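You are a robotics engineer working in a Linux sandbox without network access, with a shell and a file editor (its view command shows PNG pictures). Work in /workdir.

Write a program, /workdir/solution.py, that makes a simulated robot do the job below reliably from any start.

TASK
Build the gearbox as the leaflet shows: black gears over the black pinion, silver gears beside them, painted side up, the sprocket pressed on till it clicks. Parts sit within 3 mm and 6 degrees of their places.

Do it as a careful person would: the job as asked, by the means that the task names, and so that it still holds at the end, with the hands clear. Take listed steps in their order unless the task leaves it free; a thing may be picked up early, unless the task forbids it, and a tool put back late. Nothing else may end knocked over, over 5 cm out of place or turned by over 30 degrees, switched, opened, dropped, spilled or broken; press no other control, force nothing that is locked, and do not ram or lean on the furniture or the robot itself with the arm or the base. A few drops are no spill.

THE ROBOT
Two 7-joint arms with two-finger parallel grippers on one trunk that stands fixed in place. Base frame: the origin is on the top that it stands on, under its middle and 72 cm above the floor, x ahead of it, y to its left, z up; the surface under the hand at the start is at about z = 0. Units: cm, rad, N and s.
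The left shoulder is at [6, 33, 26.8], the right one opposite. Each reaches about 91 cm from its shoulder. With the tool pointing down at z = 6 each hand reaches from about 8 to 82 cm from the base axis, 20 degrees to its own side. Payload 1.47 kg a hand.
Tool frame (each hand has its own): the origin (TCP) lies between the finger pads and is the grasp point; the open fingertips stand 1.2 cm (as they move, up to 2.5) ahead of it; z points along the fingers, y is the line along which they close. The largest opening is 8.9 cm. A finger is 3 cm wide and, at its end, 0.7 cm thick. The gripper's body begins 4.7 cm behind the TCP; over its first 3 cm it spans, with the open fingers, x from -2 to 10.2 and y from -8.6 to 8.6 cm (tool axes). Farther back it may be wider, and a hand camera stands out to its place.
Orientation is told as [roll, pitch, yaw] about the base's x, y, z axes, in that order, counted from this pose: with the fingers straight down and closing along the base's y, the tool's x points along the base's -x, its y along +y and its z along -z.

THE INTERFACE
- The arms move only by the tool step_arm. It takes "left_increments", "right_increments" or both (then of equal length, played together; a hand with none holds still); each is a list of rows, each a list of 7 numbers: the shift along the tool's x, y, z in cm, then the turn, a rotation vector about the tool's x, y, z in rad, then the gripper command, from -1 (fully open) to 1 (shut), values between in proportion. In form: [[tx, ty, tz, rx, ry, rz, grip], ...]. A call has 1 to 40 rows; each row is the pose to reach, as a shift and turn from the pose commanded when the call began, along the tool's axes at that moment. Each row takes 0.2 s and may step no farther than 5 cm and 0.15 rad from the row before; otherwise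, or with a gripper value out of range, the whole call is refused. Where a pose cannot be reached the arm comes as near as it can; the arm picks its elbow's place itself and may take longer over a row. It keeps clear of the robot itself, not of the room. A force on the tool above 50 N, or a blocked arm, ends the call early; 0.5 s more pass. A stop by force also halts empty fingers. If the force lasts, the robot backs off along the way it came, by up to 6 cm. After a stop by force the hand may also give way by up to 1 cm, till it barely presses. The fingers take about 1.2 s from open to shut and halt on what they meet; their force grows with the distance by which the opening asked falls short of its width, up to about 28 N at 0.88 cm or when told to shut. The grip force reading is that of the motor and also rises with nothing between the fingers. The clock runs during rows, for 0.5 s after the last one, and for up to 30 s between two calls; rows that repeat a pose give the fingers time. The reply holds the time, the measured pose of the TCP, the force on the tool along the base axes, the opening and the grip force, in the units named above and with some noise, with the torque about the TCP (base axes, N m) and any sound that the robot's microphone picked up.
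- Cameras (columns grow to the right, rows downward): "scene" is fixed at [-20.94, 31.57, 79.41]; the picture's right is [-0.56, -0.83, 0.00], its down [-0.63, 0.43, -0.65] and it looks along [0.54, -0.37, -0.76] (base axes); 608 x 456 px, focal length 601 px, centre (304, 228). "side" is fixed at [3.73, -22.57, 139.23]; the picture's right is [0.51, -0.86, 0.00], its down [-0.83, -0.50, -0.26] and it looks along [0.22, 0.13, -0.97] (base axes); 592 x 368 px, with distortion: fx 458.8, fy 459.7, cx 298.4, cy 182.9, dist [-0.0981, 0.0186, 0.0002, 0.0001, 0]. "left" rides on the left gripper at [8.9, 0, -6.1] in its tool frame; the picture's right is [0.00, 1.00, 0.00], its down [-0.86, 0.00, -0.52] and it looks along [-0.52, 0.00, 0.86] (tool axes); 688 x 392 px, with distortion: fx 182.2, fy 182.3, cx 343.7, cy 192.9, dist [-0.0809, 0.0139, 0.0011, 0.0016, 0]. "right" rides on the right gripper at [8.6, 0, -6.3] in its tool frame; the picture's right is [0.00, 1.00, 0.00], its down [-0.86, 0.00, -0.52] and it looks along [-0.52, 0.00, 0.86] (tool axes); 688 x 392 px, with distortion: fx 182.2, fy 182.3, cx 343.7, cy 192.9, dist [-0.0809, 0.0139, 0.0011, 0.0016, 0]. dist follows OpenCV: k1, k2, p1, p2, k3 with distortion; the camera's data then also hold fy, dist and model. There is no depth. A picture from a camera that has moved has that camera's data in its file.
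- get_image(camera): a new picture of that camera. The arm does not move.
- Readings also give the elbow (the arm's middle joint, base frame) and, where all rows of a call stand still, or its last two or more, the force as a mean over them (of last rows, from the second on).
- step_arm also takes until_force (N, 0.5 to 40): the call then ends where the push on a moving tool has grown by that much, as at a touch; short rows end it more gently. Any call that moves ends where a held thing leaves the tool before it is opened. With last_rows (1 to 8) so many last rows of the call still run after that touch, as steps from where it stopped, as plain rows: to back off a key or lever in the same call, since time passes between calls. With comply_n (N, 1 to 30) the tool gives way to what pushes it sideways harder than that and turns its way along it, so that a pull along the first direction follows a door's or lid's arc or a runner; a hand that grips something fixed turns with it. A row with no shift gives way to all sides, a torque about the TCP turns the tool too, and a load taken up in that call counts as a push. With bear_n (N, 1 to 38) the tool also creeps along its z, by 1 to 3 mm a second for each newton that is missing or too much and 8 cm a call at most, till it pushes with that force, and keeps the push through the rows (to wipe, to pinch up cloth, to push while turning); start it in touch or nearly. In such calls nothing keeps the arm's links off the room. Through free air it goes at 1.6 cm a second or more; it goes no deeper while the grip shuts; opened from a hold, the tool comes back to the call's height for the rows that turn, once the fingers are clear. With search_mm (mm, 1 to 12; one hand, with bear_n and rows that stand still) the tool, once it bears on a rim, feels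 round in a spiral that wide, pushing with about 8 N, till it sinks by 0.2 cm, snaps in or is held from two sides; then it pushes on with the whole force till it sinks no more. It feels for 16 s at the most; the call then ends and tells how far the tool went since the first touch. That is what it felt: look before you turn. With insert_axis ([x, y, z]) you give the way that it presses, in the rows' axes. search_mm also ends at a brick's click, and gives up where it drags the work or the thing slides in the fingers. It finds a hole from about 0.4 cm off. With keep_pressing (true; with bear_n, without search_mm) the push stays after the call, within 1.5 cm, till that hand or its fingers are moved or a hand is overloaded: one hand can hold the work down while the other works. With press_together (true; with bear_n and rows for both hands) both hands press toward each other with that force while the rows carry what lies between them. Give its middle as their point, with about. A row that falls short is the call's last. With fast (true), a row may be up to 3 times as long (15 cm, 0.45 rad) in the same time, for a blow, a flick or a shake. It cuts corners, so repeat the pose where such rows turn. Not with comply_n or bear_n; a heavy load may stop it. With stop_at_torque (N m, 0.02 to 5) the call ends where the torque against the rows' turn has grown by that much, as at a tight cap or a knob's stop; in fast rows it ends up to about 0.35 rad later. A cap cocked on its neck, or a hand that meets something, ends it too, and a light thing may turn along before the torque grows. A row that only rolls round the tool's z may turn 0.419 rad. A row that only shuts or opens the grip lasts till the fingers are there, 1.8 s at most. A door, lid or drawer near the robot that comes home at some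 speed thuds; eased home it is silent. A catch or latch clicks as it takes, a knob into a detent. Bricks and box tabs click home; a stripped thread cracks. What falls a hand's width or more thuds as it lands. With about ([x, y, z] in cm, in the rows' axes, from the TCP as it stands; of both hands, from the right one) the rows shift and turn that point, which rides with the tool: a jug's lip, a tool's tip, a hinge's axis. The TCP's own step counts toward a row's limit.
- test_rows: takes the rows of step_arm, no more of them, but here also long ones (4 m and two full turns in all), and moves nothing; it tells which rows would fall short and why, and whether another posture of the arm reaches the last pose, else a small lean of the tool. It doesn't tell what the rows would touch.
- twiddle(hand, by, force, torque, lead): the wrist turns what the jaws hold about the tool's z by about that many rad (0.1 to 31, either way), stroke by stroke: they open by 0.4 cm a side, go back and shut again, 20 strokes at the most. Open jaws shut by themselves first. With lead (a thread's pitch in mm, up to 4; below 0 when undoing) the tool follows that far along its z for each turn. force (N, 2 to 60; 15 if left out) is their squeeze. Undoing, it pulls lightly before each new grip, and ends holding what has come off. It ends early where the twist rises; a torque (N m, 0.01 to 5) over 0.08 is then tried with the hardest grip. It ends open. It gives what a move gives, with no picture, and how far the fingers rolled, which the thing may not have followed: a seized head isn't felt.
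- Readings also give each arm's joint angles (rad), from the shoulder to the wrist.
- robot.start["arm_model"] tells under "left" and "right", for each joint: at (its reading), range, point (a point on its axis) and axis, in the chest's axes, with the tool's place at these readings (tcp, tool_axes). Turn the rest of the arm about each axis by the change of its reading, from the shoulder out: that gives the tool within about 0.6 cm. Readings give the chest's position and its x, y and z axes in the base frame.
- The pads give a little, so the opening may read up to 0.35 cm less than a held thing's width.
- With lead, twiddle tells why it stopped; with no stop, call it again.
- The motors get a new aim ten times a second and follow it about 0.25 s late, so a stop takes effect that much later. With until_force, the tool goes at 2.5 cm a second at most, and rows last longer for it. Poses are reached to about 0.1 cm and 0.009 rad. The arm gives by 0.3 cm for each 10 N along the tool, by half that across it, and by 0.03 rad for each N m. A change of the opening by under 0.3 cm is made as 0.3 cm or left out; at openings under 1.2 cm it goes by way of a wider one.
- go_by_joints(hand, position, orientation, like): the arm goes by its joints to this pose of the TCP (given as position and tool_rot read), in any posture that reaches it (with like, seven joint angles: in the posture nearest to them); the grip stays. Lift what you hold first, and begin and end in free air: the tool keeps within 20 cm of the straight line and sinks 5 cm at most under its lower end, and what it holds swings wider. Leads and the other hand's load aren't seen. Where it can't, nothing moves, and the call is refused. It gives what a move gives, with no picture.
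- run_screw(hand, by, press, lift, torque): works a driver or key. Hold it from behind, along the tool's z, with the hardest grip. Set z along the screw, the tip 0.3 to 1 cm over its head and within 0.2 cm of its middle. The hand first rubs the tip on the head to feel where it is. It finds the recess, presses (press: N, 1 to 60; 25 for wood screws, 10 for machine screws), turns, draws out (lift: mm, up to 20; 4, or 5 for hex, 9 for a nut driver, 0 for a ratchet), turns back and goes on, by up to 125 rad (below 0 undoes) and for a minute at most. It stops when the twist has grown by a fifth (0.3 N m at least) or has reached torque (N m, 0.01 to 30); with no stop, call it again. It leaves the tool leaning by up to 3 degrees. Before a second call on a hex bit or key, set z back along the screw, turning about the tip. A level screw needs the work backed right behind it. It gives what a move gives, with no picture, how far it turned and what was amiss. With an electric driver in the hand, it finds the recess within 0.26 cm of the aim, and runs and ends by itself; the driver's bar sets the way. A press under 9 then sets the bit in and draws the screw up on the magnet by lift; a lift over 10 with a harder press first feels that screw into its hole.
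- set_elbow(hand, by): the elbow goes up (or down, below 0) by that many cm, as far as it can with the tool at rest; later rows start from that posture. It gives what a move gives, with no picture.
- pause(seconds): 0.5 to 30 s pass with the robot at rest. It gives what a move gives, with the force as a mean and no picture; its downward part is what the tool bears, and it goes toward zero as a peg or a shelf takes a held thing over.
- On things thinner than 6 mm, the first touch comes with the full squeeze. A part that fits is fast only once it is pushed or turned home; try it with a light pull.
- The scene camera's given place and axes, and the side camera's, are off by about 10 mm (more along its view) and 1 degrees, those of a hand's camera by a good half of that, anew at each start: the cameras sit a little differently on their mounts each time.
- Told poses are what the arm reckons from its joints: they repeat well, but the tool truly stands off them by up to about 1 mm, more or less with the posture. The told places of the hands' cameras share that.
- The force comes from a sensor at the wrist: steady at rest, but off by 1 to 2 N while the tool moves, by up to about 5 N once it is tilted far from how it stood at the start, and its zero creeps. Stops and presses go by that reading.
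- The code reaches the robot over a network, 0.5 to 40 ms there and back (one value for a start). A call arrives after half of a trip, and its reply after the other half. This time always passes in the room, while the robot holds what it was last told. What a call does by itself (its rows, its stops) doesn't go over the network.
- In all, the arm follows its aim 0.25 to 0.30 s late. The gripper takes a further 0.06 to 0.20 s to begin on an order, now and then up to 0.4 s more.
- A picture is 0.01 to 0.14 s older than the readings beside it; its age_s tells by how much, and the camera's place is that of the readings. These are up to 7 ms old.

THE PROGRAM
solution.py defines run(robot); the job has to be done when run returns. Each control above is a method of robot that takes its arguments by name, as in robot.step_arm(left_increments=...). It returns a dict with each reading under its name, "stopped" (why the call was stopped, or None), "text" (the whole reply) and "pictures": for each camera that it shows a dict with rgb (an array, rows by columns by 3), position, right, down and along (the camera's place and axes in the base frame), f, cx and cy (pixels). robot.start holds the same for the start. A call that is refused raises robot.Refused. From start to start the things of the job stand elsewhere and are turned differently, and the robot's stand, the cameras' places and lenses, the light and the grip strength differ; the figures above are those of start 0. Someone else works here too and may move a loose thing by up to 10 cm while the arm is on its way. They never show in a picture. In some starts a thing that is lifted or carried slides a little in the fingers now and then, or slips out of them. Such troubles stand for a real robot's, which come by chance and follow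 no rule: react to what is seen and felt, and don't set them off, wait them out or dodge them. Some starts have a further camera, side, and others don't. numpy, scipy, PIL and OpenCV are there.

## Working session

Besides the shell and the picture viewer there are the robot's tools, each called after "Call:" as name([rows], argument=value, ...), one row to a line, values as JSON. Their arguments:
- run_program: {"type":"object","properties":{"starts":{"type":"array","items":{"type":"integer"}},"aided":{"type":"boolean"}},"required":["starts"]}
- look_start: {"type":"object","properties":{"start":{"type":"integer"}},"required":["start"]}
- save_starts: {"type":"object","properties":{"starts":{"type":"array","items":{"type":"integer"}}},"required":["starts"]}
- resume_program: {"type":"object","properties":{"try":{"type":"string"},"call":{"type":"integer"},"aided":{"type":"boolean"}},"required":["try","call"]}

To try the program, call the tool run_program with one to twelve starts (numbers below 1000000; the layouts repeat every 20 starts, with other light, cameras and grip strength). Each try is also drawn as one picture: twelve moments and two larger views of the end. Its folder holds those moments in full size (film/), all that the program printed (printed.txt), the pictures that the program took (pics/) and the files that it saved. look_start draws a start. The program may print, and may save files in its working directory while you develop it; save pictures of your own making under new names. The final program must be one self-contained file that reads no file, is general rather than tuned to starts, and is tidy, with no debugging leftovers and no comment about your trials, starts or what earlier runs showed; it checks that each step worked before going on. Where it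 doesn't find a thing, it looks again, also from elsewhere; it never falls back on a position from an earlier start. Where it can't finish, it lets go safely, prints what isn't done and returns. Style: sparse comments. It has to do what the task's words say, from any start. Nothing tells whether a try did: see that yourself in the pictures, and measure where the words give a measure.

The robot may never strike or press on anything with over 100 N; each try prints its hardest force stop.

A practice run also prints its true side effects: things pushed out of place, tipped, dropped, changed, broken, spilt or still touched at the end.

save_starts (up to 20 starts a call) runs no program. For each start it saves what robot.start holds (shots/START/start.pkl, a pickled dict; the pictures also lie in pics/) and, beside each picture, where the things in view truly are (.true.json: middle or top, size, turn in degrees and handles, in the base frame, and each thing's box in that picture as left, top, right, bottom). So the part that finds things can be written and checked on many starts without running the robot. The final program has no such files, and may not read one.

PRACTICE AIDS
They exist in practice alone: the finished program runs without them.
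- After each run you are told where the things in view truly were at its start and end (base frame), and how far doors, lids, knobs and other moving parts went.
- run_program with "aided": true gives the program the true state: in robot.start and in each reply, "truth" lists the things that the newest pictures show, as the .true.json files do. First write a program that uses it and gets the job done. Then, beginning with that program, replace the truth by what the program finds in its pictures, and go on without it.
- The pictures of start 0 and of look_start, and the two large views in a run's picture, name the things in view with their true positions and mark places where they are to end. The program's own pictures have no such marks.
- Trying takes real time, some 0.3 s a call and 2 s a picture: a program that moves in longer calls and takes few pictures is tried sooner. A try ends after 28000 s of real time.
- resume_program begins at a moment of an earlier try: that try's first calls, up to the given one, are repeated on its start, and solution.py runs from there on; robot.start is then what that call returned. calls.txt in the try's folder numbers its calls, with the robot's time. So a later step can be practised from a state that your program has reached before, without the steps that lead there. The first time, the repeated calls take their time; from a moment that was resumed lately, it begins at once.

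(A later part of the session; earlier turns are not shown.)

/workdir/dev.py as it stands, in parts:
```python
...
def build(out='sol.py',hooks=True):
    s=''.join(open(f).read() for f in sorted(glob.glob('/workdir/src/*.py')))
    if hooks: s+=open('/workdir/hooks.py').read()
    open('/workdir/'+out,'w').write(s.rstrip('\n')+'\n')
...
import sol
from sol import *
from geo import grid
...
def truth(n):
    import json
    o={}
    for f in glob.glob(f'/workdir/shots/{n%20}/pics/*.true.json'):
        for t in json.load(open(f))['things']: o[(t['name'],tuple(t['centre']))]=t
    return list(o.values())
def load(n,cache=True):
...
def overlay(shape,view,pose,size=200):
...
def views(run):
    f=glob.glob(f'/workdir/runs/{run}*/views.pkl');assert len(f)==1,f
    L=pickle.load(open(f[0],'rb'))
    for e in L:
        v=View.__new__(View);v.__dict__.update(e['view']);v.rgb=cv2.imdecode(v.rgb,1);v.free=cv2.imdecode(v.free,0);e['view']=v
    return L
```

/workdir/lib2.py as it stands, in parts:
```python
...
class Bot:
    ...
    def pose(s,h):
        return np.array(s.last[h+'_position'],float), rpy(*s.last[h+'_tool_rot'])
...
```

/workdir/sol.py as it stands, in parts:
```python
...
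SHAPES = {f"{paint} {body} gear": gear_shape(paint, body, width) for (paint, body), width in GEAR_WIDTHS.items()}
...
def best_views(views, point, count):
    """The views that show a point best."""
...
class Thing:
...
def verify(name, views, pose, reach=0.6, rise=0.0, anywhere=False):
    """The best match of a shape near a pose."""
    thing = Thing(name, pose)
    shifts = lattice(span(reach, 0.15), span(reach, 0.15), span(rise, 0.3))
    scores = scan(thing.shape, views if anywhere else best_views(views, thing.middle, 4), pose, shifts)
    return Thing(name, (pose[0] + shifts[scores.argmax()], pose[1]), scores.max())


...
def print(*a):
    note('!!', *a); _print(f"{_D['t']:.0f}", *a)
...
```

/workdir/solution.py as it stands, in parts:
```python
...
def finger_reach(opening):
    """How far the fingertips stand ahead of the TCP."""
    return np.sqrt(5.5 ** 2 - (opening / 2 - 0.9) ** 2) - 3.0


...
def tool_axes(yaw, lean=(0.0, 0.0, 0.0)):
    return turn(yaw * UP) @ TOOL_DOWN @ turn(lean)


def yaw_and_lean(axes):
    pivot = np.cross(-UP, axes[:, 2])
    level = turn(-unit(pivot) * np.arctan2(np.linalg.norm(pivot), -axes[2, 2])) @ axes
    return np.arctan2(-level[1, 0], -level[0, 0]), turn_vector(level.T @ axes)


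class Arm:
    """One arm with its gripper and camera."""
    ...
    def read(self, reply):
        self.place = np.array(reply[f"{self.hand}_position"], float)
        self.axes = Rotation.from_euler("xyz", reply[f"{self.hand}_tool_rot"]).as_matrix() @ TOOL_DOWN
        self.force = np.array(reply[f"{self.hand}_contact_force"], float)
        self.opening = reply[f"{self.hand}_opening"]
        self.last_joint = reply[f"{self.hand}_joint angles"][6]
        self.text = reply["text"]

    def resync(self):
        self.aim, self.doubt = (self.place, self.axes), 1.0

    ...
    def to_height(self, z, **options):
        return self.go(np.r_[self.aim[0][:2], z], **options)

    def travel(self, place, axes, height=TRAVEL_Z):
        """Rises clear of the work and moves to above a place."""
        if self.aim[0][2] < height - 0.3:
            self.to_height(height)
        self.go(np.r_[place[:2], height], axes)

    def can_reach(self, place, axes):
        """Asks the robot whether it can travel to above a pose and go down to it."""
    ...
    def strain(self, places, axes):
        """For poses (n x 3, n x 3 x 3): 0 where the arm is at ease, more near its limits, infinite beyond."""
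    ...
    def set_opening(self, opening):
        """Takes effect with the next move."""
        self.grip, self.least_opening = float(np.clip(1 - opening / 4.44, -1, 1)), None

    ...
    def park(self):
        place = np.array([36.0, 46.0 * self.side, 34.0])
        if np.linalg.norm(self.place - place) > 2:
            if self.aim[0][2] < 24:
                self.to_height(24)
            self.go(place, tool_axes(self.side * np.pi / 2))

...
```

```bash
cd /workdir && grep -h " held " runs/023_start2[124]/notes.txt | cut -c1-150; grep -B4 -A3 "slipped" runs/023_start22/notes.txt | cut -c1-260
```

```text
112 v24 held [-0.01 0.00 9.65] fit [0.12 0.00 -0.00] 0.80 free [0.19 -0.00 -0.08] -0.05
145 v28 held [0.02 -0.01 9.93] fit [0.11 -0.03 -0.00] 0.44 free [0.30 -0.05 -0.16] -0.09
176 v31 held [0.03 -0.00 2.39] fit [0.13 -0.03 0.00] 0.74 free [0.18 -0.04 -0.04] 0.70
212 v34 held [-0.04 0.00 2.70] fit [0.13 -0.02 -0.00] 0.71 free [0.43 -0.04 -0.22] 3.13
245 v37 held [-0.02 0.00 2.46] fit [0.15 -0.03 -0.00] 0.76 free [0.26 -0.03 -0.08] 1.13
282 v40 held [-0.02 -0.00 2.58] fit [0.26 -0.03 0.00] 0.69 free [0.30 -0.03 -0.00] 1.25
342 v47 held [-0.01 0.00 2.55] fit [0.00 -0.02 -0.00] 0.75 free [-0.01 -0.02 0.02] 0.15
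377 v50 held [-0.02 -0.00 2.52] fit [-0.00 -0.02 -0.00] 0.80 free [0.08 -0.03 -0.07] 0.53
410 v53 held [0.01 0.00 2.60] fit [-0.06 -0.02 0.00] 0.68 free [-0.05 -0.02 -0.01] -0.02
443 v56 held [-0.00 -0.00 2.65] fit [-0.16 -0.02 -0.00] 0.71 free [-0.43 -0.01 0.21] -3.53
485 v59 held [-0.01 0.00 2.65] fit [0.22 -0.03 0.00] 0.71 free [0.22 -0.03 -0.02] -1.22
525 v62 held [0.00 0.00 3.77] fit [-0.24 -0.06 -0.00] 0.81 free [-1.06 0.01 0.79] 3.37
535 v62 dowel held 0.00 9.08
578 v64 held [-0.06 0.01 3.80] fit [-0.25 -0.10 -0.00] 0.64 free [-1.60 -0.01 1.05] -1.01
588 v64 dowel held 0.00 9.15
636 v67 held [0.03 0.00 8.23] fit [-0.22 -0.03 0.00] 0.11 free [0.04 -0.06 -0.45] 0.27
673 v70 held [-0.04 0.00 2.08] fit [0.37 -0.05 -0.00] 0.19 free [0.37 -0.05 0.25] -0.32
706 v73 held [-0.02 0.00 2.85] fit [0.04 -0.03 -0.00] 0.64 free [0.08 -0.04 -0.05] -0.31
735 v73 text ['stopped in row 8 (right hand): the held thing left the tool; the commanded pose is now the measured one'] opening 4.46 2.01
815 v80 held [-0.10 0.00 2.82] fit [-0.10 -0.01 -0.00] 0.68 free [-0.19 -0.01 0.07] -0.70
845 v80 text ['stopped in row 8 (left hand): the held thing left the tool; the commanded pose is now the measured one'] opening 1.95 2.05
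873 v83 held [-0.01 0.00 3.22] fit [0.26 -0.04 -0.00] 0.32 free [0.36 -0.04 -0.08] 0.47
117 v24 held [-0.04 -0.01 9.63] fit [-0.18 0.11 -0.00] 0.71 free [-0.08 0.11 -0.12] 0.23
148 v28 held [-0.06 -0.04 9.91] fit [-0.26 0.09 0.00] 0.46 free [-0.03 0.10 -0.22] -0.34
178 v31 held [0.05 0.00 2.32] fit [-0.12 0.13 0.00] 0.73 free [-0.05 0.13 -0.08] 0.24
212 v34 held [-0.03 -0.00 2.64] fit [-0.14 0.12 -0.00] 0.66 free [0.08 0.13 -0.20] 1.56
245 v37 held [0.04 -0.00 2.41] fit [-0.18 0.13 0.00] 0.75 free [-0.03 0.13 -0.13] 1.10
280 v40 held [-0.07 0.00 2.63] fit [-0.11 0.13 0.00] 0.65 free [0.08 0.13 -0.14] 1.92
315 v42 text ['stopped in row 6 (left hand): the held thing left the tool; the commanded pose is now the measured one'] opening 2.64 4.88
346 v46 text ['heard: thud', 'stopped in row 4 (left hand): the held thing left the tool; the commanded pose is now the measured one'] opening 1.28 4.
379 v51 held [0.02 -0.00 2.50] fit [0.10 0.01 0.00] 0.74 free [0.09 0.01 0.01] 0.18
414 v54 held [-0.03 0.00 2.54] fit [0.00 0.01 0.00] 0.78 free [0.09 0.00 -0.08] 0.40
444 v57 held [0.42 0.00 2.57] fit [-0.04 0.02 0.00] 0.69 free [0.01 0.01 -0.03] 0.66
478 v60 held [-0.01 0.00 2.65] fit [0.01 0.02 -0.00] 0.76 free [-0.29 0.02 0.25] -3.39
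516 v63 held [-0.00 0.00 2.68] fit [-0.07 0.13 -0.00] 0.65 free [-0.13 0.13 0.03] -2.18
573 v66 held [-0.03 0.00 3.76] fit [-0.29 -0.05 -0.00] 0.79 free [-0.96 -0.02 0.73] 3.71
582 v66 dowel held -0.01 9.30
625 v68 held [0.00 0.00 3.77] fit [-0.22 0.13 -0.00] 0.64 free [-0.49 0.14 0.25] 0.54
635 v68 dowel held 0.00 9.18
682 v71 held [-0.01 -0.03 8.25] fit [-0.12 0.04 -0.00] 0.08 free [-0.15 0.04 -0.33] -2.46
717 v74 held [-0.01 0.00 2.02] fit [-0.08 0.07 -0.00] 0.31 free [-0.04 0.08 -0.12] -0.15
785 v77 text ['stopped in row 2 (left hand): the held thing left the tool; the commanded pose is now the measured one'] opening 0.00 5.57
823 v80 held [0.03 0.00 2.80] fit [-0.03 0.12 -0.00] 0.61 free [0.04 0.12 -0.09] -0.51
852 v80 text ['stopped in row 8 (right hand): the held thing left the tool; the commanded pose is now the measured one'] opening 0.00 2.00
1003 v109 held [-0.01 0.00 2.83] fit [-0.10 0.12 0.00] 0.55 free [-0.09 0.12 -0.03] -0.78
1031 v109 text ['stopped in row 8 (right hand): the held thing left the tool; the commanded pose is now the measured one'] opening 4.36 1.91
1076 v116 held [-0.12 -0.00 3.22] fit [0.02 0.11 -0.00] 0.29 free [0.27 0.11 -0.27] 1.40
120 v24 held [0.00 -0.01 9.60] fit [-0.00 0.07 -0.00] 0.76 free [0.11 0.07 -0.15] -0.17
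152 v28 held [0.03 -0.01 9.89] fit [-0.06 0.02 0.00] 0.49 free [-0.14 0.02 0.03] -0.19
238 v35 held [0.01 0.00 2.34] fit [-0.04 0.02 -0.00] 0.78 free [-0.04 0.02 0.02] 0.59
336 v42 held [0.00 -0.00 2.63] fit [-0.04 0.02 -0.00] 0.74 free [0.08 0.03 -0.10] 0.78
369 v45 held [-0.07 -0.00 2.49] fit [-0.06 0.01 0.00] 0.73 free [0.01 0.01 -0.04] 0.93
404 v48 held [-0.03 0.00 2.60] fit [-0.06 0.02 -0.00] 0.79 free [-0.02 0.02 -0.04] -0.01
439 v51 held [0.01 0.00 2.59] fit [-0.06 0.01 0.00] 0.72 free [-0.12 0.01 0.06] 0.34
473 v54 held [0.02 0.00 2.46] fit [-0.03 0.02 -0.00] 0.80 free [0.06 0.02 -0.07] 0.82
505 v57 held [-0.06 0.00 2.58] fit [-0.05 0.02 -0.00] 0.68 free [-0.10 0.02 0.05] 0.26
548 v60 held [0.01 0.00 2.66] fit [-0.01 0.06 -0.00] 0.66 free [-0.08 0.06 0.04] -1.66
587 v63 held [-0.83 -0.00 2.66] fit [0.03 0.03 0.00] 0.58 free [0.01 0.03 0.01] -1.60
619 v66 held [0.04 0.01 3.79] fit [-0.32 -0.02 -0.00] 0.85 free [-0.98 -0.06 0.67] 3.34
628 v66 dowel held 0.00 9.23
672 v68 held [-0.06 0.00 3.78] fit [-0.29 -0.01 0.00] 0.70 free [-0.12 -0.00 0.01] 4.51
682 v68 dowel held 0.00 9.18
729 v71 held [-0.06 0.00 8.28] fit [-0.19 0.00 0.00] 0.13 free [-0.28 0.01 -0.24] -2.27
758 v74 held [-0.03 -0.00 2.05] fit [-0.05 0.06 0.00] 0.39 free [-0.07 0.06 0.00] -0.48
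791 v77 held [0.09 -0.00 2.82] fit [-0.11 0.02 0.00] 0.73 free [-0.15 0.01 0.03] -0.14
819 v77 text ['stopped in row 8 (left hand): the held thing left the tool; the commanded pose is now the measured one'] opening 2.05 3.40
300 v41 grasp blue silver gear [33.41 27.07 2.20] 0.00 left 0.44 [33.41 27.07 4.03] [28.04 -0.21 4.03 2.31 0.00 0.00 0.00] True
308 v42 last look [0.01 -0.04 0.00] 0.91 0.90
313 v42 grip 4.31 [-0.40 0.20 0.90] [0.04 -0.06 -0.03]
315 v42 text ['stopped in row 6 (left hand): the held thing left the tool; the commanded pose is now the measured one'] opening 2.64 4.88
315 v42 !! blue silver gear: it slipped out of the fingers
327 v45 grasp blue silver gear [33.37 27.06 2.20] 0.00 left 0.78 [33.37 27.06 4.03] [28.00 -0.21 4.03 3.09 0.00 0.00 0.00] True
336 v46 last look [0.01 -0.04 0.00] 0.89 0.89
342 v46 grip 4.31 [0.30 0.40 0.40] [0.03 -0.01 0.04]
346 v46 text ['heard: thud', 'stopped in row 4 (left hand): the held thing left the tool; the commanded pose is now the measured one'] opening 1.28 4.88
346 v46 !! blue silver gear: it slipped out of the fingers
358 v49 test left hand would fall short: row 13, 14, 15, 16, 17, 18, 19 (row 13: the arm would meet the robot's body; short by 0.1 cm and 0.925 rad; another posture of the arm reaches the last pose)
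358 v49 grasp blue silver gear [34.52 22.61 2.20] 0.00 left 1.20 [34.52 22.61 4.03] [30.35 -0.35 4.03 3.23 0.00 0.00 0.00] True
368 v50 last look [0.01 -0.05 0.00] 0.89 0.89
```

```bash
cd /workdir && cat > tmp/t2.py <<'E'
from dev import *
out=[]
for run,i in (('023_start22',77),('023_start24',79)):
    L=views(run); e=L[i]
    for t in e['truth']:
        if 'bearing' in t['name'] and 'plate' not in t['name']: print(t)
    p=[x for x in L[i-1]['loose'] if x[0]=='bearing']
    p=min(p,key=lambda x:x[1][0][0]); print(p)
    row=[overlay(SHAPES['bearing'],e['view'],p[1],250)]
    th=Thing('bearing',p[1])
    for v in best_views([x['view'] for x in L[:22]],th.middle,2): row.append(overlay(SHAPES['bearing'],v,p[1],250))
    out.append(np.hstack([cv2.resize(r,(500,250)) for r in row]))
    s=verify('bearing',[e['view']],p[1],0.9,0.3);print(s.score,s.pose[0]-p[1][0])
    for k,v in enumerate([x['view'] for x in L[:22]]):
        if v in best_views([x['view'] for x in L[:22]],th.middle,6):
            s=verify('bearing',[v],p[1],0.6);print('  ',k,round(s.score,2),s.pose[0]-p[1][0],v.origin)
cv2.imwrite('tmp/a.png',np.vstack(out))
E
./py tmp/t2.py
```

```text
0 {'name': 'ball bearing', 'centre': [33.2, -26.0, 2.0], 'size': [3.2, 3.2, 0.9], 'yaw': 97.0, 'tilt': 0, 'foot_top_z': [1.5, 2.4]}
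0 {'name': 'ball bearing', 'centre': [19.9, -31.3, 1.2], 'size': [3.2, 3.2, 0.9], 'yaw': -81.0, 'tilt': 36, 'foot_top_z': [-0.2, 2.7]}
0 ('bearing', (array([ 20.2 , -31.16,   0.84]), array([[ 0.79, -0.12, -0.6 ],
       [ 0.15,  0.99,  0.  ],
       [ 0.59, -0.09,  0.8 ]])), np.float32(0.8606138))
0 0.6770631 [-0.45 -0.15 -0.3 ]
0    11 0.94 [0. 0. 0.] [ 16.27 -17.77  24.61]
0    12 0.92 [0. 0. 0.] [ 23.18 -34.34  24.83]
0    13 0.57 [0. 0. 0.] [ 42.36 -31.27  24.6 ]
0    14 0.79 [0. 0. 0.] [ 30.16 -19.38  24.64]
0    19 0.78 [0. 0. 0.] [ 30.57 -12.08  24.76]
0    21 0.66 [0. 0. 0.] [ 39.54 -44.    24.74]
0 {'name': 'ball bearing', 'centre': [28.5, 7.2, 11.7], 'size': [3.2, 3.2, 0.9], 'yaw': 95.0, 'tilt': 0, 'foot_top_z': [11.2, 12.1]}
0 {'name': 'ball bearing', 'centre': [20.1, -30.7, 1.3], 'size': [3.2, 3.2, 0.9], 'yaw': -64.0, 'tilt': 42, 'foot_top_z': [-0.5, 3.1]}
0 ('bearing', (array([ 20.44, -30.69,   0.98]), array([[ 0.73, -0.01, -0.69],
       [ 0.01,  1.  , -0.  ],
       [ 0.69, -0.  ,  0.73]])), np.float32(0.8257798))
0 0.1943863 [-0.15 -0.15 -0.3 ]
0    11 0.93 [0. 0. 0.] [ 16.2  -18.1   24.07]
0    12 0.91 [0. 0. 0.] [ 22.74 -34.3   24.21]
0    13 0.3 [0.45 0.6  0.  ] [ 42.04 -31.39  24.18]
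0    14 0.76 [0. 0. 0.] [ 29.88 -19.32  24.18]
0    19 0.7 [0. 0. 0.] [ 30.5  -12.13  24.23]
0    21 0.15 [ 0.   -0.15  0.  ] [ 39.59 -43.99  24.13]
```

View /workdir/tmp/a.png

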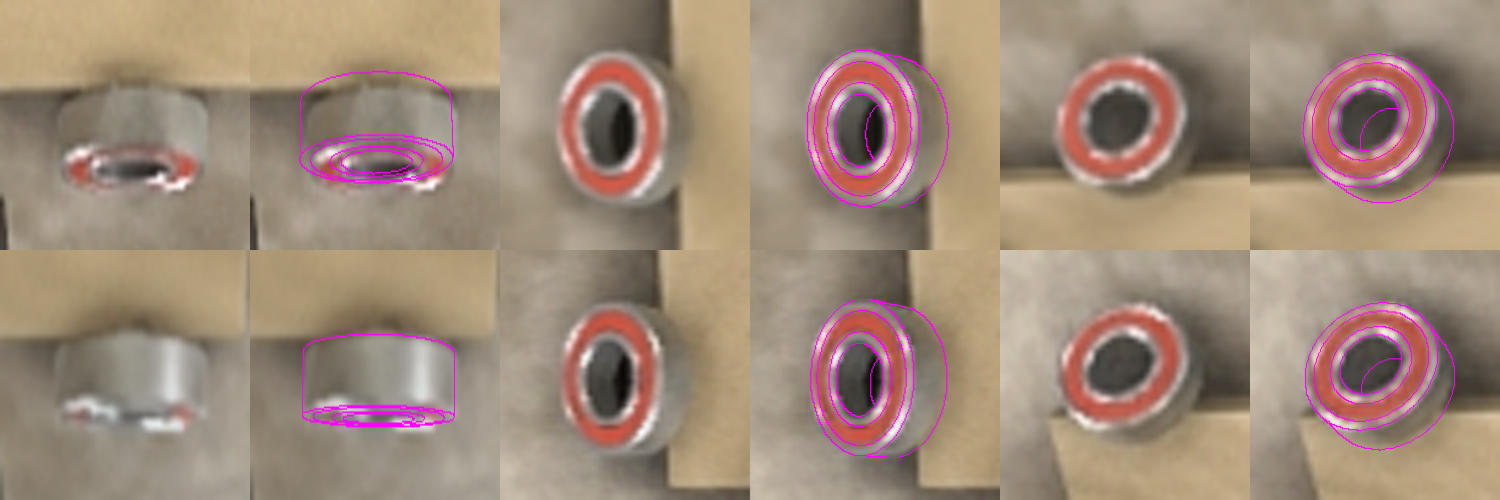

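```bash
cd /workdir && grep -h " test " runs/023_start2[12]/notes.txt | sed -E 's/row ([0-9]+, )+[0-9]+ //' | cut -c1-200 | head -24; grep -h "low elbow" runs/023_start2[124]/notes.txt | head; grep -l go_by_joints runs/*/calls.txt *.py 2>/dev/null | head; tail -1 runs/023_start21/notes.txt; ls; head -5 runs/023_start21/calls.txt
```

```text
358 v49 test left hand would fall short: (row 13: the arm would meet the robot's body; short by 0.1 cm and 0.925 rad; another posture of the arm reaches the last pose)
799 v77 test right hand would fall short: (row 1: the arm would meet the robot's body; short by 1.6 cm and 0.0 rad; no clear posture reaches the last pose from here; it does with the tool turned by [0
799 v77 test right hand would fall short: (row 2: the arm would meet the robot's body; short by 3.1 cm and 0.244 rad; no clear posture reaches the last pose from here; it does with the tool turned by 
801 v78 test right hand would fall short: (row 4: the arm would meet the robot's body; short by 0.2 cm and 0.07 rad; no clear posture reaches the last pose from here; it does with the tool turned by [
801 v78 test right hand would fall short: (row 6: the arm would meet the robot's body; short by 0.5 cm and 0.262 rad; no clear posture reaches the last pose from here; it does with the tool turned by 
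801 v78 test right hand would fall short: (row 3: the arm would meet the robot's body; short by 0.2 cm and 0.07 rad; no clear posture reaches the last pose from here; it does with the tool turned by [
801 v78 test right hand would fall short: (row 12: the arm would meet the robot's body; short by 0.2 cm and 2.81 rad; another posture of the arm reaches the last pose)
801 v78 test right hand would fall short: (row 12: the arm would meet the robot's body; short by 0.1 cm and 2.601 rad; another posture of the arm reaches the last pose)
801 v78 test right hand would fall short: (row 13: the arm would meet the robot's body; short by 0.3 cm and 3.997 rad; no clear posture reaches the last pose from here; it does with the tool turned by
926 v103 test left hand would fall short: (row 16: the arm would meet the other arm; short by 0.7 cm and 0.017 rad; no clear posture reaches the last pose from here; it does with the tool turned by [-
926 v103 test left hand would fall short: (row 16: the arm would meet the other arm; short by 0.4 cm and 0.0 rad; no clear posture reaches the last pose from here; it does with the tool turned by [-0.
926 v103 test left hand would fall short: (row 16: the arm would meet the other arm; short by 1.2 cm and 0.017 rad; no clear posture reaches the last pose from here; it does with the tool turned by [-
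1055 v114 test right hand would fall short: (row 13: joint 2, 7 at its end (1 is at the shoulder); short by 0.1 cm and 0.506 rad; another posture of the arm reaches the last pose)
1055 v114 test right hand would fall short: (row 13: joint 2, 7 at its end (1 is at the shoulder); short by 0.1 cm and 0.524 rad; another posture of the arm reaches the last pose)
1055 v114 test right hand would fall short: (row 13: joint 2, 7 at its end (1 is at the shoulder); short by 0.1 cm and 0.524 rad; another posture of the arm reaches the last pose)
1055 v114 test right hand would fall short: (row 13: joint 2, 7 at its end (1 is at the shoulder); short by 0.1 cm and 0.489 rad; another posture of the arm reaches the last pose)
1055 v114 test right hand would fall short: (row 13: joint 2, 7 at its end (1 is at the shoulder); short by 0.1 cm and 0.541 rad; another posture of the arm reaches the last pose)
1055 v114 test right hand would fall short: (row 13: joint 2, 7 at its end (1 is at the shoulder); short by 0.1 cm and 0.506 rad; another posture of the arm reaches the last pose)
1055 v114 test right hand would fall short: (row 13: joint 2, 7 at its end (1 is at the shoulder); short by 0.2 cm and 0.489 rad; another posture of the arm reaches the last pose)
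1055 v114 test right hand would fall short: (row 13: joint 2, 7 at its end (1 is at the shoulder); short by 0.2 cm and 0.541 rad; another posture of the arm reaches the last pose)
1055 v114 test right hand would fall short: (row 13: joint 2, 7 at its end (1 is at the shoulder); short by 0.1 cm and 0.541 rad; another posture of the arm reaches the last pose)
runs/006_start0/calls.txt
907 v84 {'step_arm': [337, 1331, 648], 'get_image': [85, 76, 0], 'test_rows': [27, 29, 0], 'step_arm_touch': [70, 512, 259]}
dev.py
explore_lib.py
geo.py
hooks.py
lib2.py
mos.py
pics
py
runs
shots
sol.py
solution.py
src
start0
t.py
tmp
1 3.2 s step_arm
2 5.8 s step_arm
3 5.9 s get_image
4 9.1 s step_arm
5 9.1 s get_image
```

```bash
cd /workdir && ls runs/006_start0; grep -n -i -A3 "joints" runs/006_start0/printed.txt | cut -c1-260 | head -30; grep -h -A8 "def go_by\|go_by_joints" explore_lib.py lib2.py | head -20; ./py - <<'E'
import pickle
s=pickle.load(open('shots/0/start.pkl','rb'))
import pprint
m=s['arm_model']
pprint.pprint(m,width=200)
E
```

```text
calls.txt
film
film.png
log.pkl
pics
printed.txt
solution.py
115:right joints allow a turn about the tool's z of: [4.538, -3.142]
116-chest position: [0.01, 0.01, 26.79]
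117-chest axes: [[1.0, 0.0, 0.0], [0.0, 1.0, 0.0], [0.0, 0.0, 1.0]]
118-stopped in row 29 (right hand): the force on the tool changed by as much as was asked; the commanded pose now lies on the row's line, as far along as the tool got
--
143:right joints allow a turn about the tool's z of: [4.538, -2.443]
144-chest position: [0.01, 0.01, 26.79]
145-chest axes: [[1.0, 0.0, 0.0], [0.0, 1.0, 0.0], [0.0, 0.0, 1.0]]
146-stopped in row 30 (right hand): the force on the tool changed by as much as was asked; the commanded pose now lies on the row's line, as far along as the tool got
{'left': {'at': [1.0664, -0.51033, -0.40125, 2.0731, -0.19234, 1.54462, -2.42566],
          'axis': [[0.0, 0.0, -1.0], [0.8755, 0.4832, 0.0], [0.236, -0.4276, -0.8726], [0.6412, 0.7433, -0.1908], [-0.7536, 0.6568, 0.026], [0.6571, 0.7538, 0.0002], [-0.0003, -0.0001, 1.0]],
          'point': [[6.0, 33.0, 0.0], [6.0, 33.0, 0.0], [-0.91, 45.53, 25.57], [2.92, 42.83, 27.93], [29.85, 21.32, 34.64], [29.85, 21.32, 34.64], [35.58, 16.32, 24.95]],
          'range': [[-3.05433, 3.05433], [-2.02458, 2.05949], [-3.05433, 3.05433], [-0.05236, 3.15905], [-3.05433, 3.05433], [-1.65806, 3.10669], [-3.05433, 3.05433]],
          'slides': [False, False, False, False, False, False, False],
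          'tcp': [35.59, 16.32, 9.97],
          'tool_axes': [[-1.0, 0.001, -0.0003], [0.001, 1.0, 0.0001], [0.0003, 0.0001, -1.0]]},
 'right': {'at': [1.08856, -0.39532, -0.4112, 2.10801, -0.15481, 1.4029, -2.40245],
           'axis': [[0.0, 0.0, 1.0], [-0.8859, 0.4638, 0.0], [-0.1787, -0.3412, 0.9228], [-0.6411, 0.7519, 0.1539], [0.7327, 0.6593, -0.169], [-0.6686, 0.7436, 0.002], [-0.0027, 0.0003, -1.0]],
           'point': [[6.0, -33.0, 0.0], [6.0, -33.0, 0.0], [0.77, -43.0, 27.04], [4.68, -40.04, 28.9], [31.55, -17.49, 30.65], [31.55, -17.49, 30.65], [37.17, -12.41, 20.94]],
           'range': [[-3.05433, 3.05433], [-2.02458, 2.05949], [-3.05433, 3.05433], [-0.05236, 3.15905], [-3.05433, 3.05433], [-1.65806, 3.10669], [-3.05433, 3.05433]],
           'slides': [False, False, False, False, False, False, False],
           'tcp': [37.13, -12.4, 5.96],
           'tool_axes': [[-1.0, 0.0067, 0.0027], [0.0067, 1.0, 0.0003], [-0.0027, 0.0003, -1.0]]}}
```

```bash
cd /workdir && grep -n go_by runs/006_start0/calls.txt runs/006_start0/solution.py | cut -c1-250; grep -n -B1 -A6 "go_by_joints" runs/006_start0/solution.py | cut -c1-200 | head -40; head -30 runs/006_start0/printed.txt | cut -c1-220
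```

```text
runs/006_start0/calls.txt:273:273 447.4 s go_by_joints
runs/006_start0/solution.py:100:    r=robot.go_by_joints(hand='right',position=[35,-25,24],orientation=[0,0,-1.57],like=[0.3,-0.4,0,2.4,0,1.0,-1.2]);print(r['text'])
99-    print(robot.test_rows(right_increments=[[0,0,10,0,0,0,-1]]))
100:    r=robot.go_by_joints(hand='right',position=[35,-25,24],orientation=[0,0,-1.57],like=[0.3,-0.4,0,2.4,0,1.0,-1.2]);print(r['text'])
101-    b.save()
== pinion
right -> [44.    0.   11.49] err [ 0.    0.02 -0.  ] [-0.002 -0.005 -0.002] None 13.8 [0.2, 0.1, 0.1] 1.48 [0.703, 0.251, 0.014, 2.072, -0.01, 0.815, -0.845]
grip 28.0
right -> [28.45 -2.8  11.94] err [0.03 0.04 0.19] [-0.002 -0.002 -0.001] None 23.6 [-0.4, -1.1, 3.1] 1.48 [0.848, -0.143, 0.086, 2.532, 0.012, 0.752, -0.646]
[]
[([28.5, -2.8, 7.2], 0, [2.5, 11.9])]
== plain
right -> [44.   -6.   11.79] err [ 0.04  0.04 -0.03] [-0.002 -0.003 -0.001] None 33.3 [0.0, 0.0, 0.1] 1.48 [0.681, 0.138, -0.063, 2.215, 0.007, 0.785, -0.955]
grip 28.0
right -> [28.45 -7.   12.24] err [0.05 0.07 0.15] [-0.002 -0.002 -0.001] None 43.1 [-0.6, -1.1, 3.4] 1.48 [0.806, -0.26, 0.054, 2.637, 0.016, 0.764, -0.721]
[]
[([28.5, -7.0, 7.9], 0, [2.5, 13.3])]
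== red ringed
right -> [16.5  20.1   2.31] err [0.08 0.   0.04] [-0.002 -0.002 -0.   ] None 56.1 [0.2, -1.1, 1.2] 5.56 [1.159, 0.548, 0.229, 1.944, -0.195, 0.67, -1.634]
grip 27.9
right -> [28.45 -7.    9.25] err [ 0.05  0.01 -0.01] [ 0.     0.002 -0.002] None 72.4 [0.0, -0.2, -1.7] 5.56 [0.794, -0.178, 0.066, 2.672, 0.021, 0.649, -0.728]
[]
[([28.5, -6.9, 5.2], 0, [4.5, 5.9])]
== yellow ringed black
left -> [27.6  13.    4.11] err [0.01 0.03 0.02] [ 0.003 -0.003  0.004] None 86.2 [-0.2, 0.1, 0.1] 3.12 [1.03, -0.173, -0.312, 2.869, -0.133, 0.44, -1.995]
grip 27.3
left -> [28.45 -2.8   8.61] err [ 0.01 -0.02 -0.03] [ 0.    -0.002  0.003] None 101.6 [0.1, 0.0, -0.5] 3.12 [0.89, 0.08, 0.12, 2.403, -0.019, 0.66, -0.541]
[]
[([28.5, -2.9, 6.6], 0, [5.9, 7.3])]
== yellow ringed silver
left -> [33.5  10.5   3.92] err [-0.03 -0.01 -0.01] [-0.004  0.001 -0.001] None 113.2 [-0.3, -0.2, 0.1] 4.92 [0.686, 0.023, 0.0, 2.665, 0.007, 0.454, -0.065]
grip 27.4
left -> [28.45 -7.    9.25] err [0.01 0.02 0.02] [0.    0.    0.003] None 128.4 [0.0, 0.1, -1.0] 4.92 [0.904, 0.169, 0.157, 2.264, -0.04, 0.712, -0.478]
[]
[([28.5, -7.0, 6.6], 0, [5.9, 7.3])]
```

```bash
cd /workdir && ./py - <<'E'
from dev import *
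for t in truth(0): print(t['name'],t['centre'],t.get('yaw'),t.get('tilt'),end=' | ')
E
echo; grep -h "no longer\|last look" runs/02[23]_*/notes.txt | awk '/no longer/{print}' | cut -c1-100; grep -h "last look" runs/02[23]_*/notes.txt | awk '{print $(NF-1)}' | sort | tr '\n' ' '
```

```text
242 v36 !! yellow silver gear: it is no longer where it was 0.05
310 v42 !! blue silver gear: it is no longer where it was 0.01
1045 v111 !! sprocket: it is no longer where it was 0.36
833 v79 !! bearing: it is no longer where it was 0.19
207 v39 !! plain shaft: it is no longer where it was 0.28
257 v49 !! plain shaft: it is no longer where it was 0.29
0.46 0.62 0.64 0.64 0.65 0.65 0.66 0.67 0.68 0.69 0.69 0.73 0.74 0.75 0.75 0.76 0.76 0.76 0.76 0.78 0.78 0.78 0.79 0.79 0.80 0.80 0.81 0.81 0.81 0.81 0.82 0.82 0.82 0.83 0.83 0.83 0.83 0.83 0.84 0.84 0.84 0.85 0.85 0.85 0.85 0.85 0.86 0.86 0.86 0.86 0.86 0.87 0.87 0.87 0.88 0.88 0.88 0.88 0.88 0.88 0.89 0.89 0.89 0.89 0.89 0.89 0.89 0.89 0.89 0.90 0.90 0.90 0.91 0.91 0.91 0.91 0.91 0.91 0.92 0.92 0.93 0.94 0.94 Traceback (most recent call last):
  File "<stdin>", line 2, in <module>
TypeError: print() got an unexpected keyword argument 'end'
```

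```bash
cd /workdir && sed -i 's/^from sol import \*/from sol import *\nimport builtins; print=builtins.print/' dev.py && ./py - <<'E'
from dev import *
for t in truth(0): print(t['name'],t['centre'],t.get('yaw'),t.get('tilt'),end=' | ')
L=views('023_start22')
e=L[111];v=e['view']
p=(np.array([31.51,-37.51,1.5]),np.eye(3))
a=[overlay(SHAPES['sprocket'],L[i]['view'],p,300) for i in (111,115)]
cv2.imwrite('tmp/a.png',np.hstack([cv2.resize(x,(600,300)) for x in a]))
E
```

```text
pinion shaft [44.0, 0.0, 6.6] -90.0 0 | plain shaft [44.0, -6.0, 7.3] -90.0 0 | red ringed silver gear [16.5, 20.1, 0.7] -167.0 0 | yellow ringed silver gear [33.5, 10.5, 2.2] -90.0 0 | yellow ringed black gear [27.6, 13.0, 2.2] 110.0 0 | blue ringed silver gear [36.4, 18.4, 2.2] 47.0 0 | blue ringed black gear [33.6, -34.7, 2.2] -85.0 0 | green ringed silver gear [36.5, -24.2, 2.2] 25.0 0 | green ringed black gear [45.4, 16.5, 2.2] -76.0 0 | bronze spacer [50.2, 23.3, 1.9] -117.0 0 | dowel pin [24.0, -22.8, 3.0] -90.0 0 | ball bearing [49.1, -28.0, 2.0] 12.0 0 | bronze spacer [18.6, 11.6, 0.4] 45.0 0 | dowel pin [24.0, -27.0, 3.0] -90.0 0 | ball bearing [20.3, -25.6, 1.4] 82.0 48 | shift drum [44.0, -12.5, 6.8] -90.0 0 | 
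```

View /workdir/tmp/a.png

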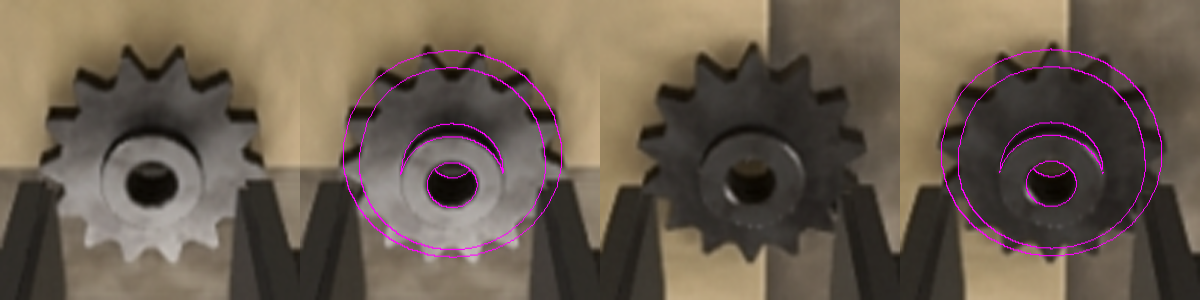

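```bash
cd /workdir && cp solution.py tmp/solution_023.py && ./py - <<'E'
from dev import *
build('tmp/base.py',hooks=False)
s=open('tmp/base.py').read()
s+='''
def note(*a): pass
def run(robot):
    np.set_printoptions(suppress=True,precision=2,linewidth=200)
    L,R=Arm(robot,'left'),Arm(robot,'right')
    R.park()
    a=L
    a.set_opening(0.8)
    for yaw,lean in ((180,0),(180,15),(180,30),(180,45),(180,60),(180,68),(-90,-15),(-90,-26)):
        axes=tool_axes(np.radians(yaw),(0,np.radians(lean),0))
        tip=np.array([46,8.5,1.5]); p=tip-2.5*axes[:,2]
        try:
            a.travel(p,axes)
            print('strain',a.strain(p[None],axes[None]),a.can_reach(p,axes))
            a.to_height(p[2]+2.5,step=2,touch=8)
            t=a.to_height(p[2]-0.5,step=0.1,touch=2)
            r=robot.pause(seconds=0.6); a.read(r)
            h=a.place[2]-1.5
            print(yaw,lean,t,'h',round(h,3),'f',a.force,'op',a.opening,np.array(r['left_joint angles']),r['left_elbow'],'lean',np.degrees(yaw_and_lean(a.axes)[1]))
            if lean in (60,-26): robot.get_image(camera='scene')
        except Trouble as e: print(yaw,lean,e,a.text[-300:])
    axes=tool_axes(np.pi)
    for x,y in ((32.3,-9.5),(32.3,-7.0),(32.3,-4.9),(34.4,-7)):
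        try:
            a.travel(np.array([x,y]),axes)
            a.to_height(8,step=2,touch=8)
            t=a.to_height(3.6,step=0.15,touch=2)
            print('case',x,y,t,a.place[2]-finger_reach(a.opening)-1.5,a.force)
        except Trouble as e: print(e)
    a.to_height(26)
    r=robot.go_by_joints(hand='left',position=[36,46,34],orientation=[0,0,1.57],like=[-0.41,-0.3,0,2.2,0,1.2,-1.98]); print(r['text'])
    a.read(r);a.resync()
    # reach of leaning poses
    for x,y in ((45,20),(30,15),(45,-10),(28,-15),(45,33)):
        out=[]
        for lean in (62,-45):
          for yaw in range(0,360,45):
            axes=tool_axes(np.radians(yaw),(0,np.radians(lean),0)); p=np.array([x,y,3.5 if lean>0 else 10])
            s=a.strain(p[None],axes[None])[0]
            out.append(f"{s:.1f}{'+' if a.can_reach(p,axes) else '-'}")
        print(x,y,' '.join(out))
'''
open('solution.py','w').write(s)
E
```

```text
(no output)
```

Call:
run_program(starts=[0], aided=true)

```text
start 0: the program ran to its end; ended at 180 s after 148 calls; force stops 0; side effects: none; picture: runs/024_start0/film.png
truly, at the start (base frame, cm): pinion shaft middle [44.0, 0.0, 6.6], turned -90.0 degrees; plain shaft middle [44.0, -6.0, 7.3], turned -90.0 degrees; red ringed silver gear middle [16.5, 20.1, 0.7], turned -167.0 degrees; yellow ringed silver gear middle [33.5, 10.5, 2.2], turned -90.0 degrees; yellow ringed black gear middle [27.6, 13.0, 2.2], turned 110.0 degrees; blue ringed silver gear middle [36.4, 18.4, 2.2], turned 47.0 degrees; blue ringed black gear middle [33.6, -34.7, 2.2], turned -85.0 degrees; green ringed silver gear middle [36.5, -24.2, 2.2], turned 25.0 degrees; green ringed black gear middle [45.4, 16.5, 2.2], turned -76.0 degrees; bronze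 spacer middle [50.2, 23.3, 1.9], turned -117.0 degrees; dowel pin middle [24.0, -22.8, 3.0], turned -90.0 degrees; ball bearing middle [49.1, -28.0, 2.0], turned 12.0 degrees; bronze spacer middle [18.6, 11.6, 0.4], turned 45.0 degrees; dowel pin middle [24.0, -27.0, 3.0], turned -90.0 degrees; ball bearing middle [20.3, -25.6, 1.4], turned 82.0 degrees; shift drum middle [44.0, -12.5, 6.8], turned -90.0 degrees
truly, at the end (base frame, cm): pinion shaft middle [44.0, 0.0, 6.6], turned -90.0 degrees; plain shaft middle [44.0, -6.0, 7.3], turned -90.0 degrees; red ringed silver gear middle [16.5, 20.1, 0.7], turned -167.0 degrees; yellow ringed silver gear middle [33.5, 10.5, 2.2], turned -90.0 degrees; yellow ringed black gear middle [27.6, 13.0, 2.2], turned 110.0 degrees; blue ringed silver gear middle [36.4, 18.4, 2.2], turned 47.0 degrees; blue ringed black gear middle [33.6, -34.7, 2.2], turned -85.0 degrees; green ringed silver gear middle [36.5, -24.2, 2.2], turned 25.0 degrees; green ringed black gear middle [45.4, 16.5, 2.2], turned -76.0 degrees; bronze spacer middle [50.2, 23.3, 1.9], turned -117.0 degrees; dowel pin middle [24.0, -22.8, 3.0], turned -90.0 degrees; ball bearing middle [49.1, -28.0, 2.0], turned 12.0 degrees; bronze spacer middle [18.6, 11.6, 0.4], turned 45.0 degrees; dowel pin middle [24.0, -27.0, 3.0], turned -90.0 degrees; ball bearing middle [20.3, -25.6, 1.4], turned 82.0 degrees; shift drum middle [44.0, -12.5, 6.8], turned -90.0 degrees
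09  0.59  0.48] [17.2, 24.41, 53.0] lean [ 0.11 -0.11  0.  ]
strain [1.09] True
180 15 True h 2.78 f [ 0.6 -0.3  0. ] op 0.72 [ 0.72  0.23 -0.16  2.44 -0.39  0.27  0.94] [15.41, 25.82, 54.09] lean [-0.22 14.78  0.  ]
strain [1.03] True
180 30 True h 2.9 f [ 1.  -1.1  0.2] op 0.72 [ 0.56  0.22 -0.02  2.45 -1.51  0.26  2.  ] [15.81, 26.98, 54.29] lean [ 0.1  30.08 -0.  ]
strain [1.02] True
180 45 True h 2.82 f [ 1.4 -1.  -0.1] op 0.72 [ 0.45  0.22  0.23  2.51 -2.01  0.56  2.55] [15.69, 26.99, 54.3] lean [ 0.09 44.98 -0.  ]
strain [1.05] True
180 60 True h 2.52 f [ 1.2 -0.9  0. ] op 0.72 [ 0.48  0.3   0.35  2.59 -2.16  0.95  2.82] [17.0, 25.3, 53.41] lean [-0.24 59.99  0.  ]
strain [1.09] True
180 68 True h 3.41 f [ 1.4 -0.9  0. ] op 0.72 [ 0.5   0.34  0.4   2.62 -2.18  1.17  2.88] [17.71, 24.3, 52.81] lean [-0.14 67.9   0.  ]
strain [1.54] True
-90 -15 True h 2.8 f [0.4 0.4 0.3] op 0.72 [0.27 0.27 0.22 2.36 0.41 0.43 1.68] [18.0, 28.5, 53.72] lean [ -0.28 -14.67   0.  ]
strain [1.47] True
-90 -26 True h 2.9 f [0.7 0.8 0.7] op 0.72 [0.25 0.27 0.19 2.37 0.88 0.48 1.21] [18.01, 28.92, 53.71] lean [  0.   -26.01   0.  ]
case 32.3 -9.5 True 0.8165732854088565 [-0.5  0.3  1.2]
case 32.3 -7.0 True 0.8465732854088568 [0.  0.4 1.2]
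case 32.3 -4.9 True 0.8365732854088561 [-0.7  0.7  0.8]
case 34.4 -7 True 2.6165732854088564 [-0.5  0.2  0.7]
time_s: 178.7
left_position: [35.97, 46.05, 34.04]
left_tool_rot: [0.0, 0.006, 1.575]
left_contact_force: [0.0, 0.2, 0.5]
left_wrist_torque: [-0.04, 0.0, -0.01]
left_opening: 0.72
left_finger_force: 0.0
left_joint angles: [-0.368, -0.511, -0.035, 2.196, -0.012, 1.459, -1.963]
left_elbow: [-3.19, 29.71, 54.9]
right_position: [35.98, -45.98, 33.99]
right_tool_rot: [0.002, 0.001, -1.571]
right_contact_force: [0.2, 0.2, 0.1]
right_wrist_torque: [-0.03, 0.05, 0.01]
right_opening: 8.88
right_finger_force: 0.1
right_joint angles: [0.426, -0.66, -0.585, 2.183, -0.344, 1.532, -1.614]
right_elbow: [-6.0, -41.59, 52.62]
chest position: [0.01, 0.01, 26.79]
chest axes: [[1.0, 0.0, 0.0], [0.0, 1.0, 0.0], [0.0, 0.0, 1.0]]
45 20 inf+ 2.3+ 1.0+ 0.5+ 0.9+ 1.4+ 2.3+ inf- inf+ 0.8+ 0.9+ 1.2+ 1.3+ 1.4+ 1.3+ 3.3-
30 15 inf+ 1.5+ 0.7+ 1.3- 2.3- 1.4+ 3.4+ inf+ inf+ 0.6+ 0.8+ 1.0+ 1.1+ 1.1+ 2.2+ inf-
45 -10 inf- 1.4+ 0.9+ 1.0+ 1.4+ 2.0+ inf- inf- 1.6+ 1.2+ inf- inf- inf- 1.7+ 2.5+ inf+
28 -15 2.1+ 1.1+ 0.7+ 1.0+ 1.5+ 2.3- inf- inf- 1.1+ 1.1- inf+ inf+ 1.6+ 1.5+ inf+ inf+
45 33 inf+ 3.3+ 1.2+ 0.7+ 0.7+ 1.1+ 1.6+ 3.8- inf+ 1.4+ 0.8+ 1.0+ 1.3+ 1.3+ 1.3+ 1.9-
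```

```bash
cd /workdir && ls runs/024_start0/pics runs/024_start0/film; head -3 runs/024_start0/printed.txt; ./py - <<'E'
import cv2,glob,numpy as np
fs=sorted(glob.glob('runs/024_start0/pics/*scene.png'));print(fs)
cv2.imwrite('tmp/a.png',np.hstack([cv2.resize(cv2.imread(f)[40:340,60:460],None,fx=2,fy=2) for f in fs[-2:]]))
E
```

```text
runs/024_start0/film:
00_0s.png
01_14s.png
02_30s.png
03_44s.png
04_59s.png
05_72s.png
06_95s.png
07_106s.png
08_121s.png
09_139s.png
10_162s.png
11_180s.png

runs/024_start0/pics:
000_left.json
000_left.png
000_right.json
000_right.png
000_scene.json
000_scene.png
000_side.json
000_side.png
041_scene.json
041_scene.png
065_scene.json
065_scene.png
strain [1.17] True
180 0 True h 2.5 f [ 0.1 -0.1  0. ] op 0.72 [ 0.71  0.32 -0.16  2.24  0.09  0.59  0.48] [17.2, 24.41, 53.0] lean [ 0.11 -0.11  0.  ]
strain [1.09] True
['runs/024_start0/pics/000_scene.png', 'runs/024_start0/pics/041_scene.png', 'runs/024_start0/pics/065_scene.png']
```

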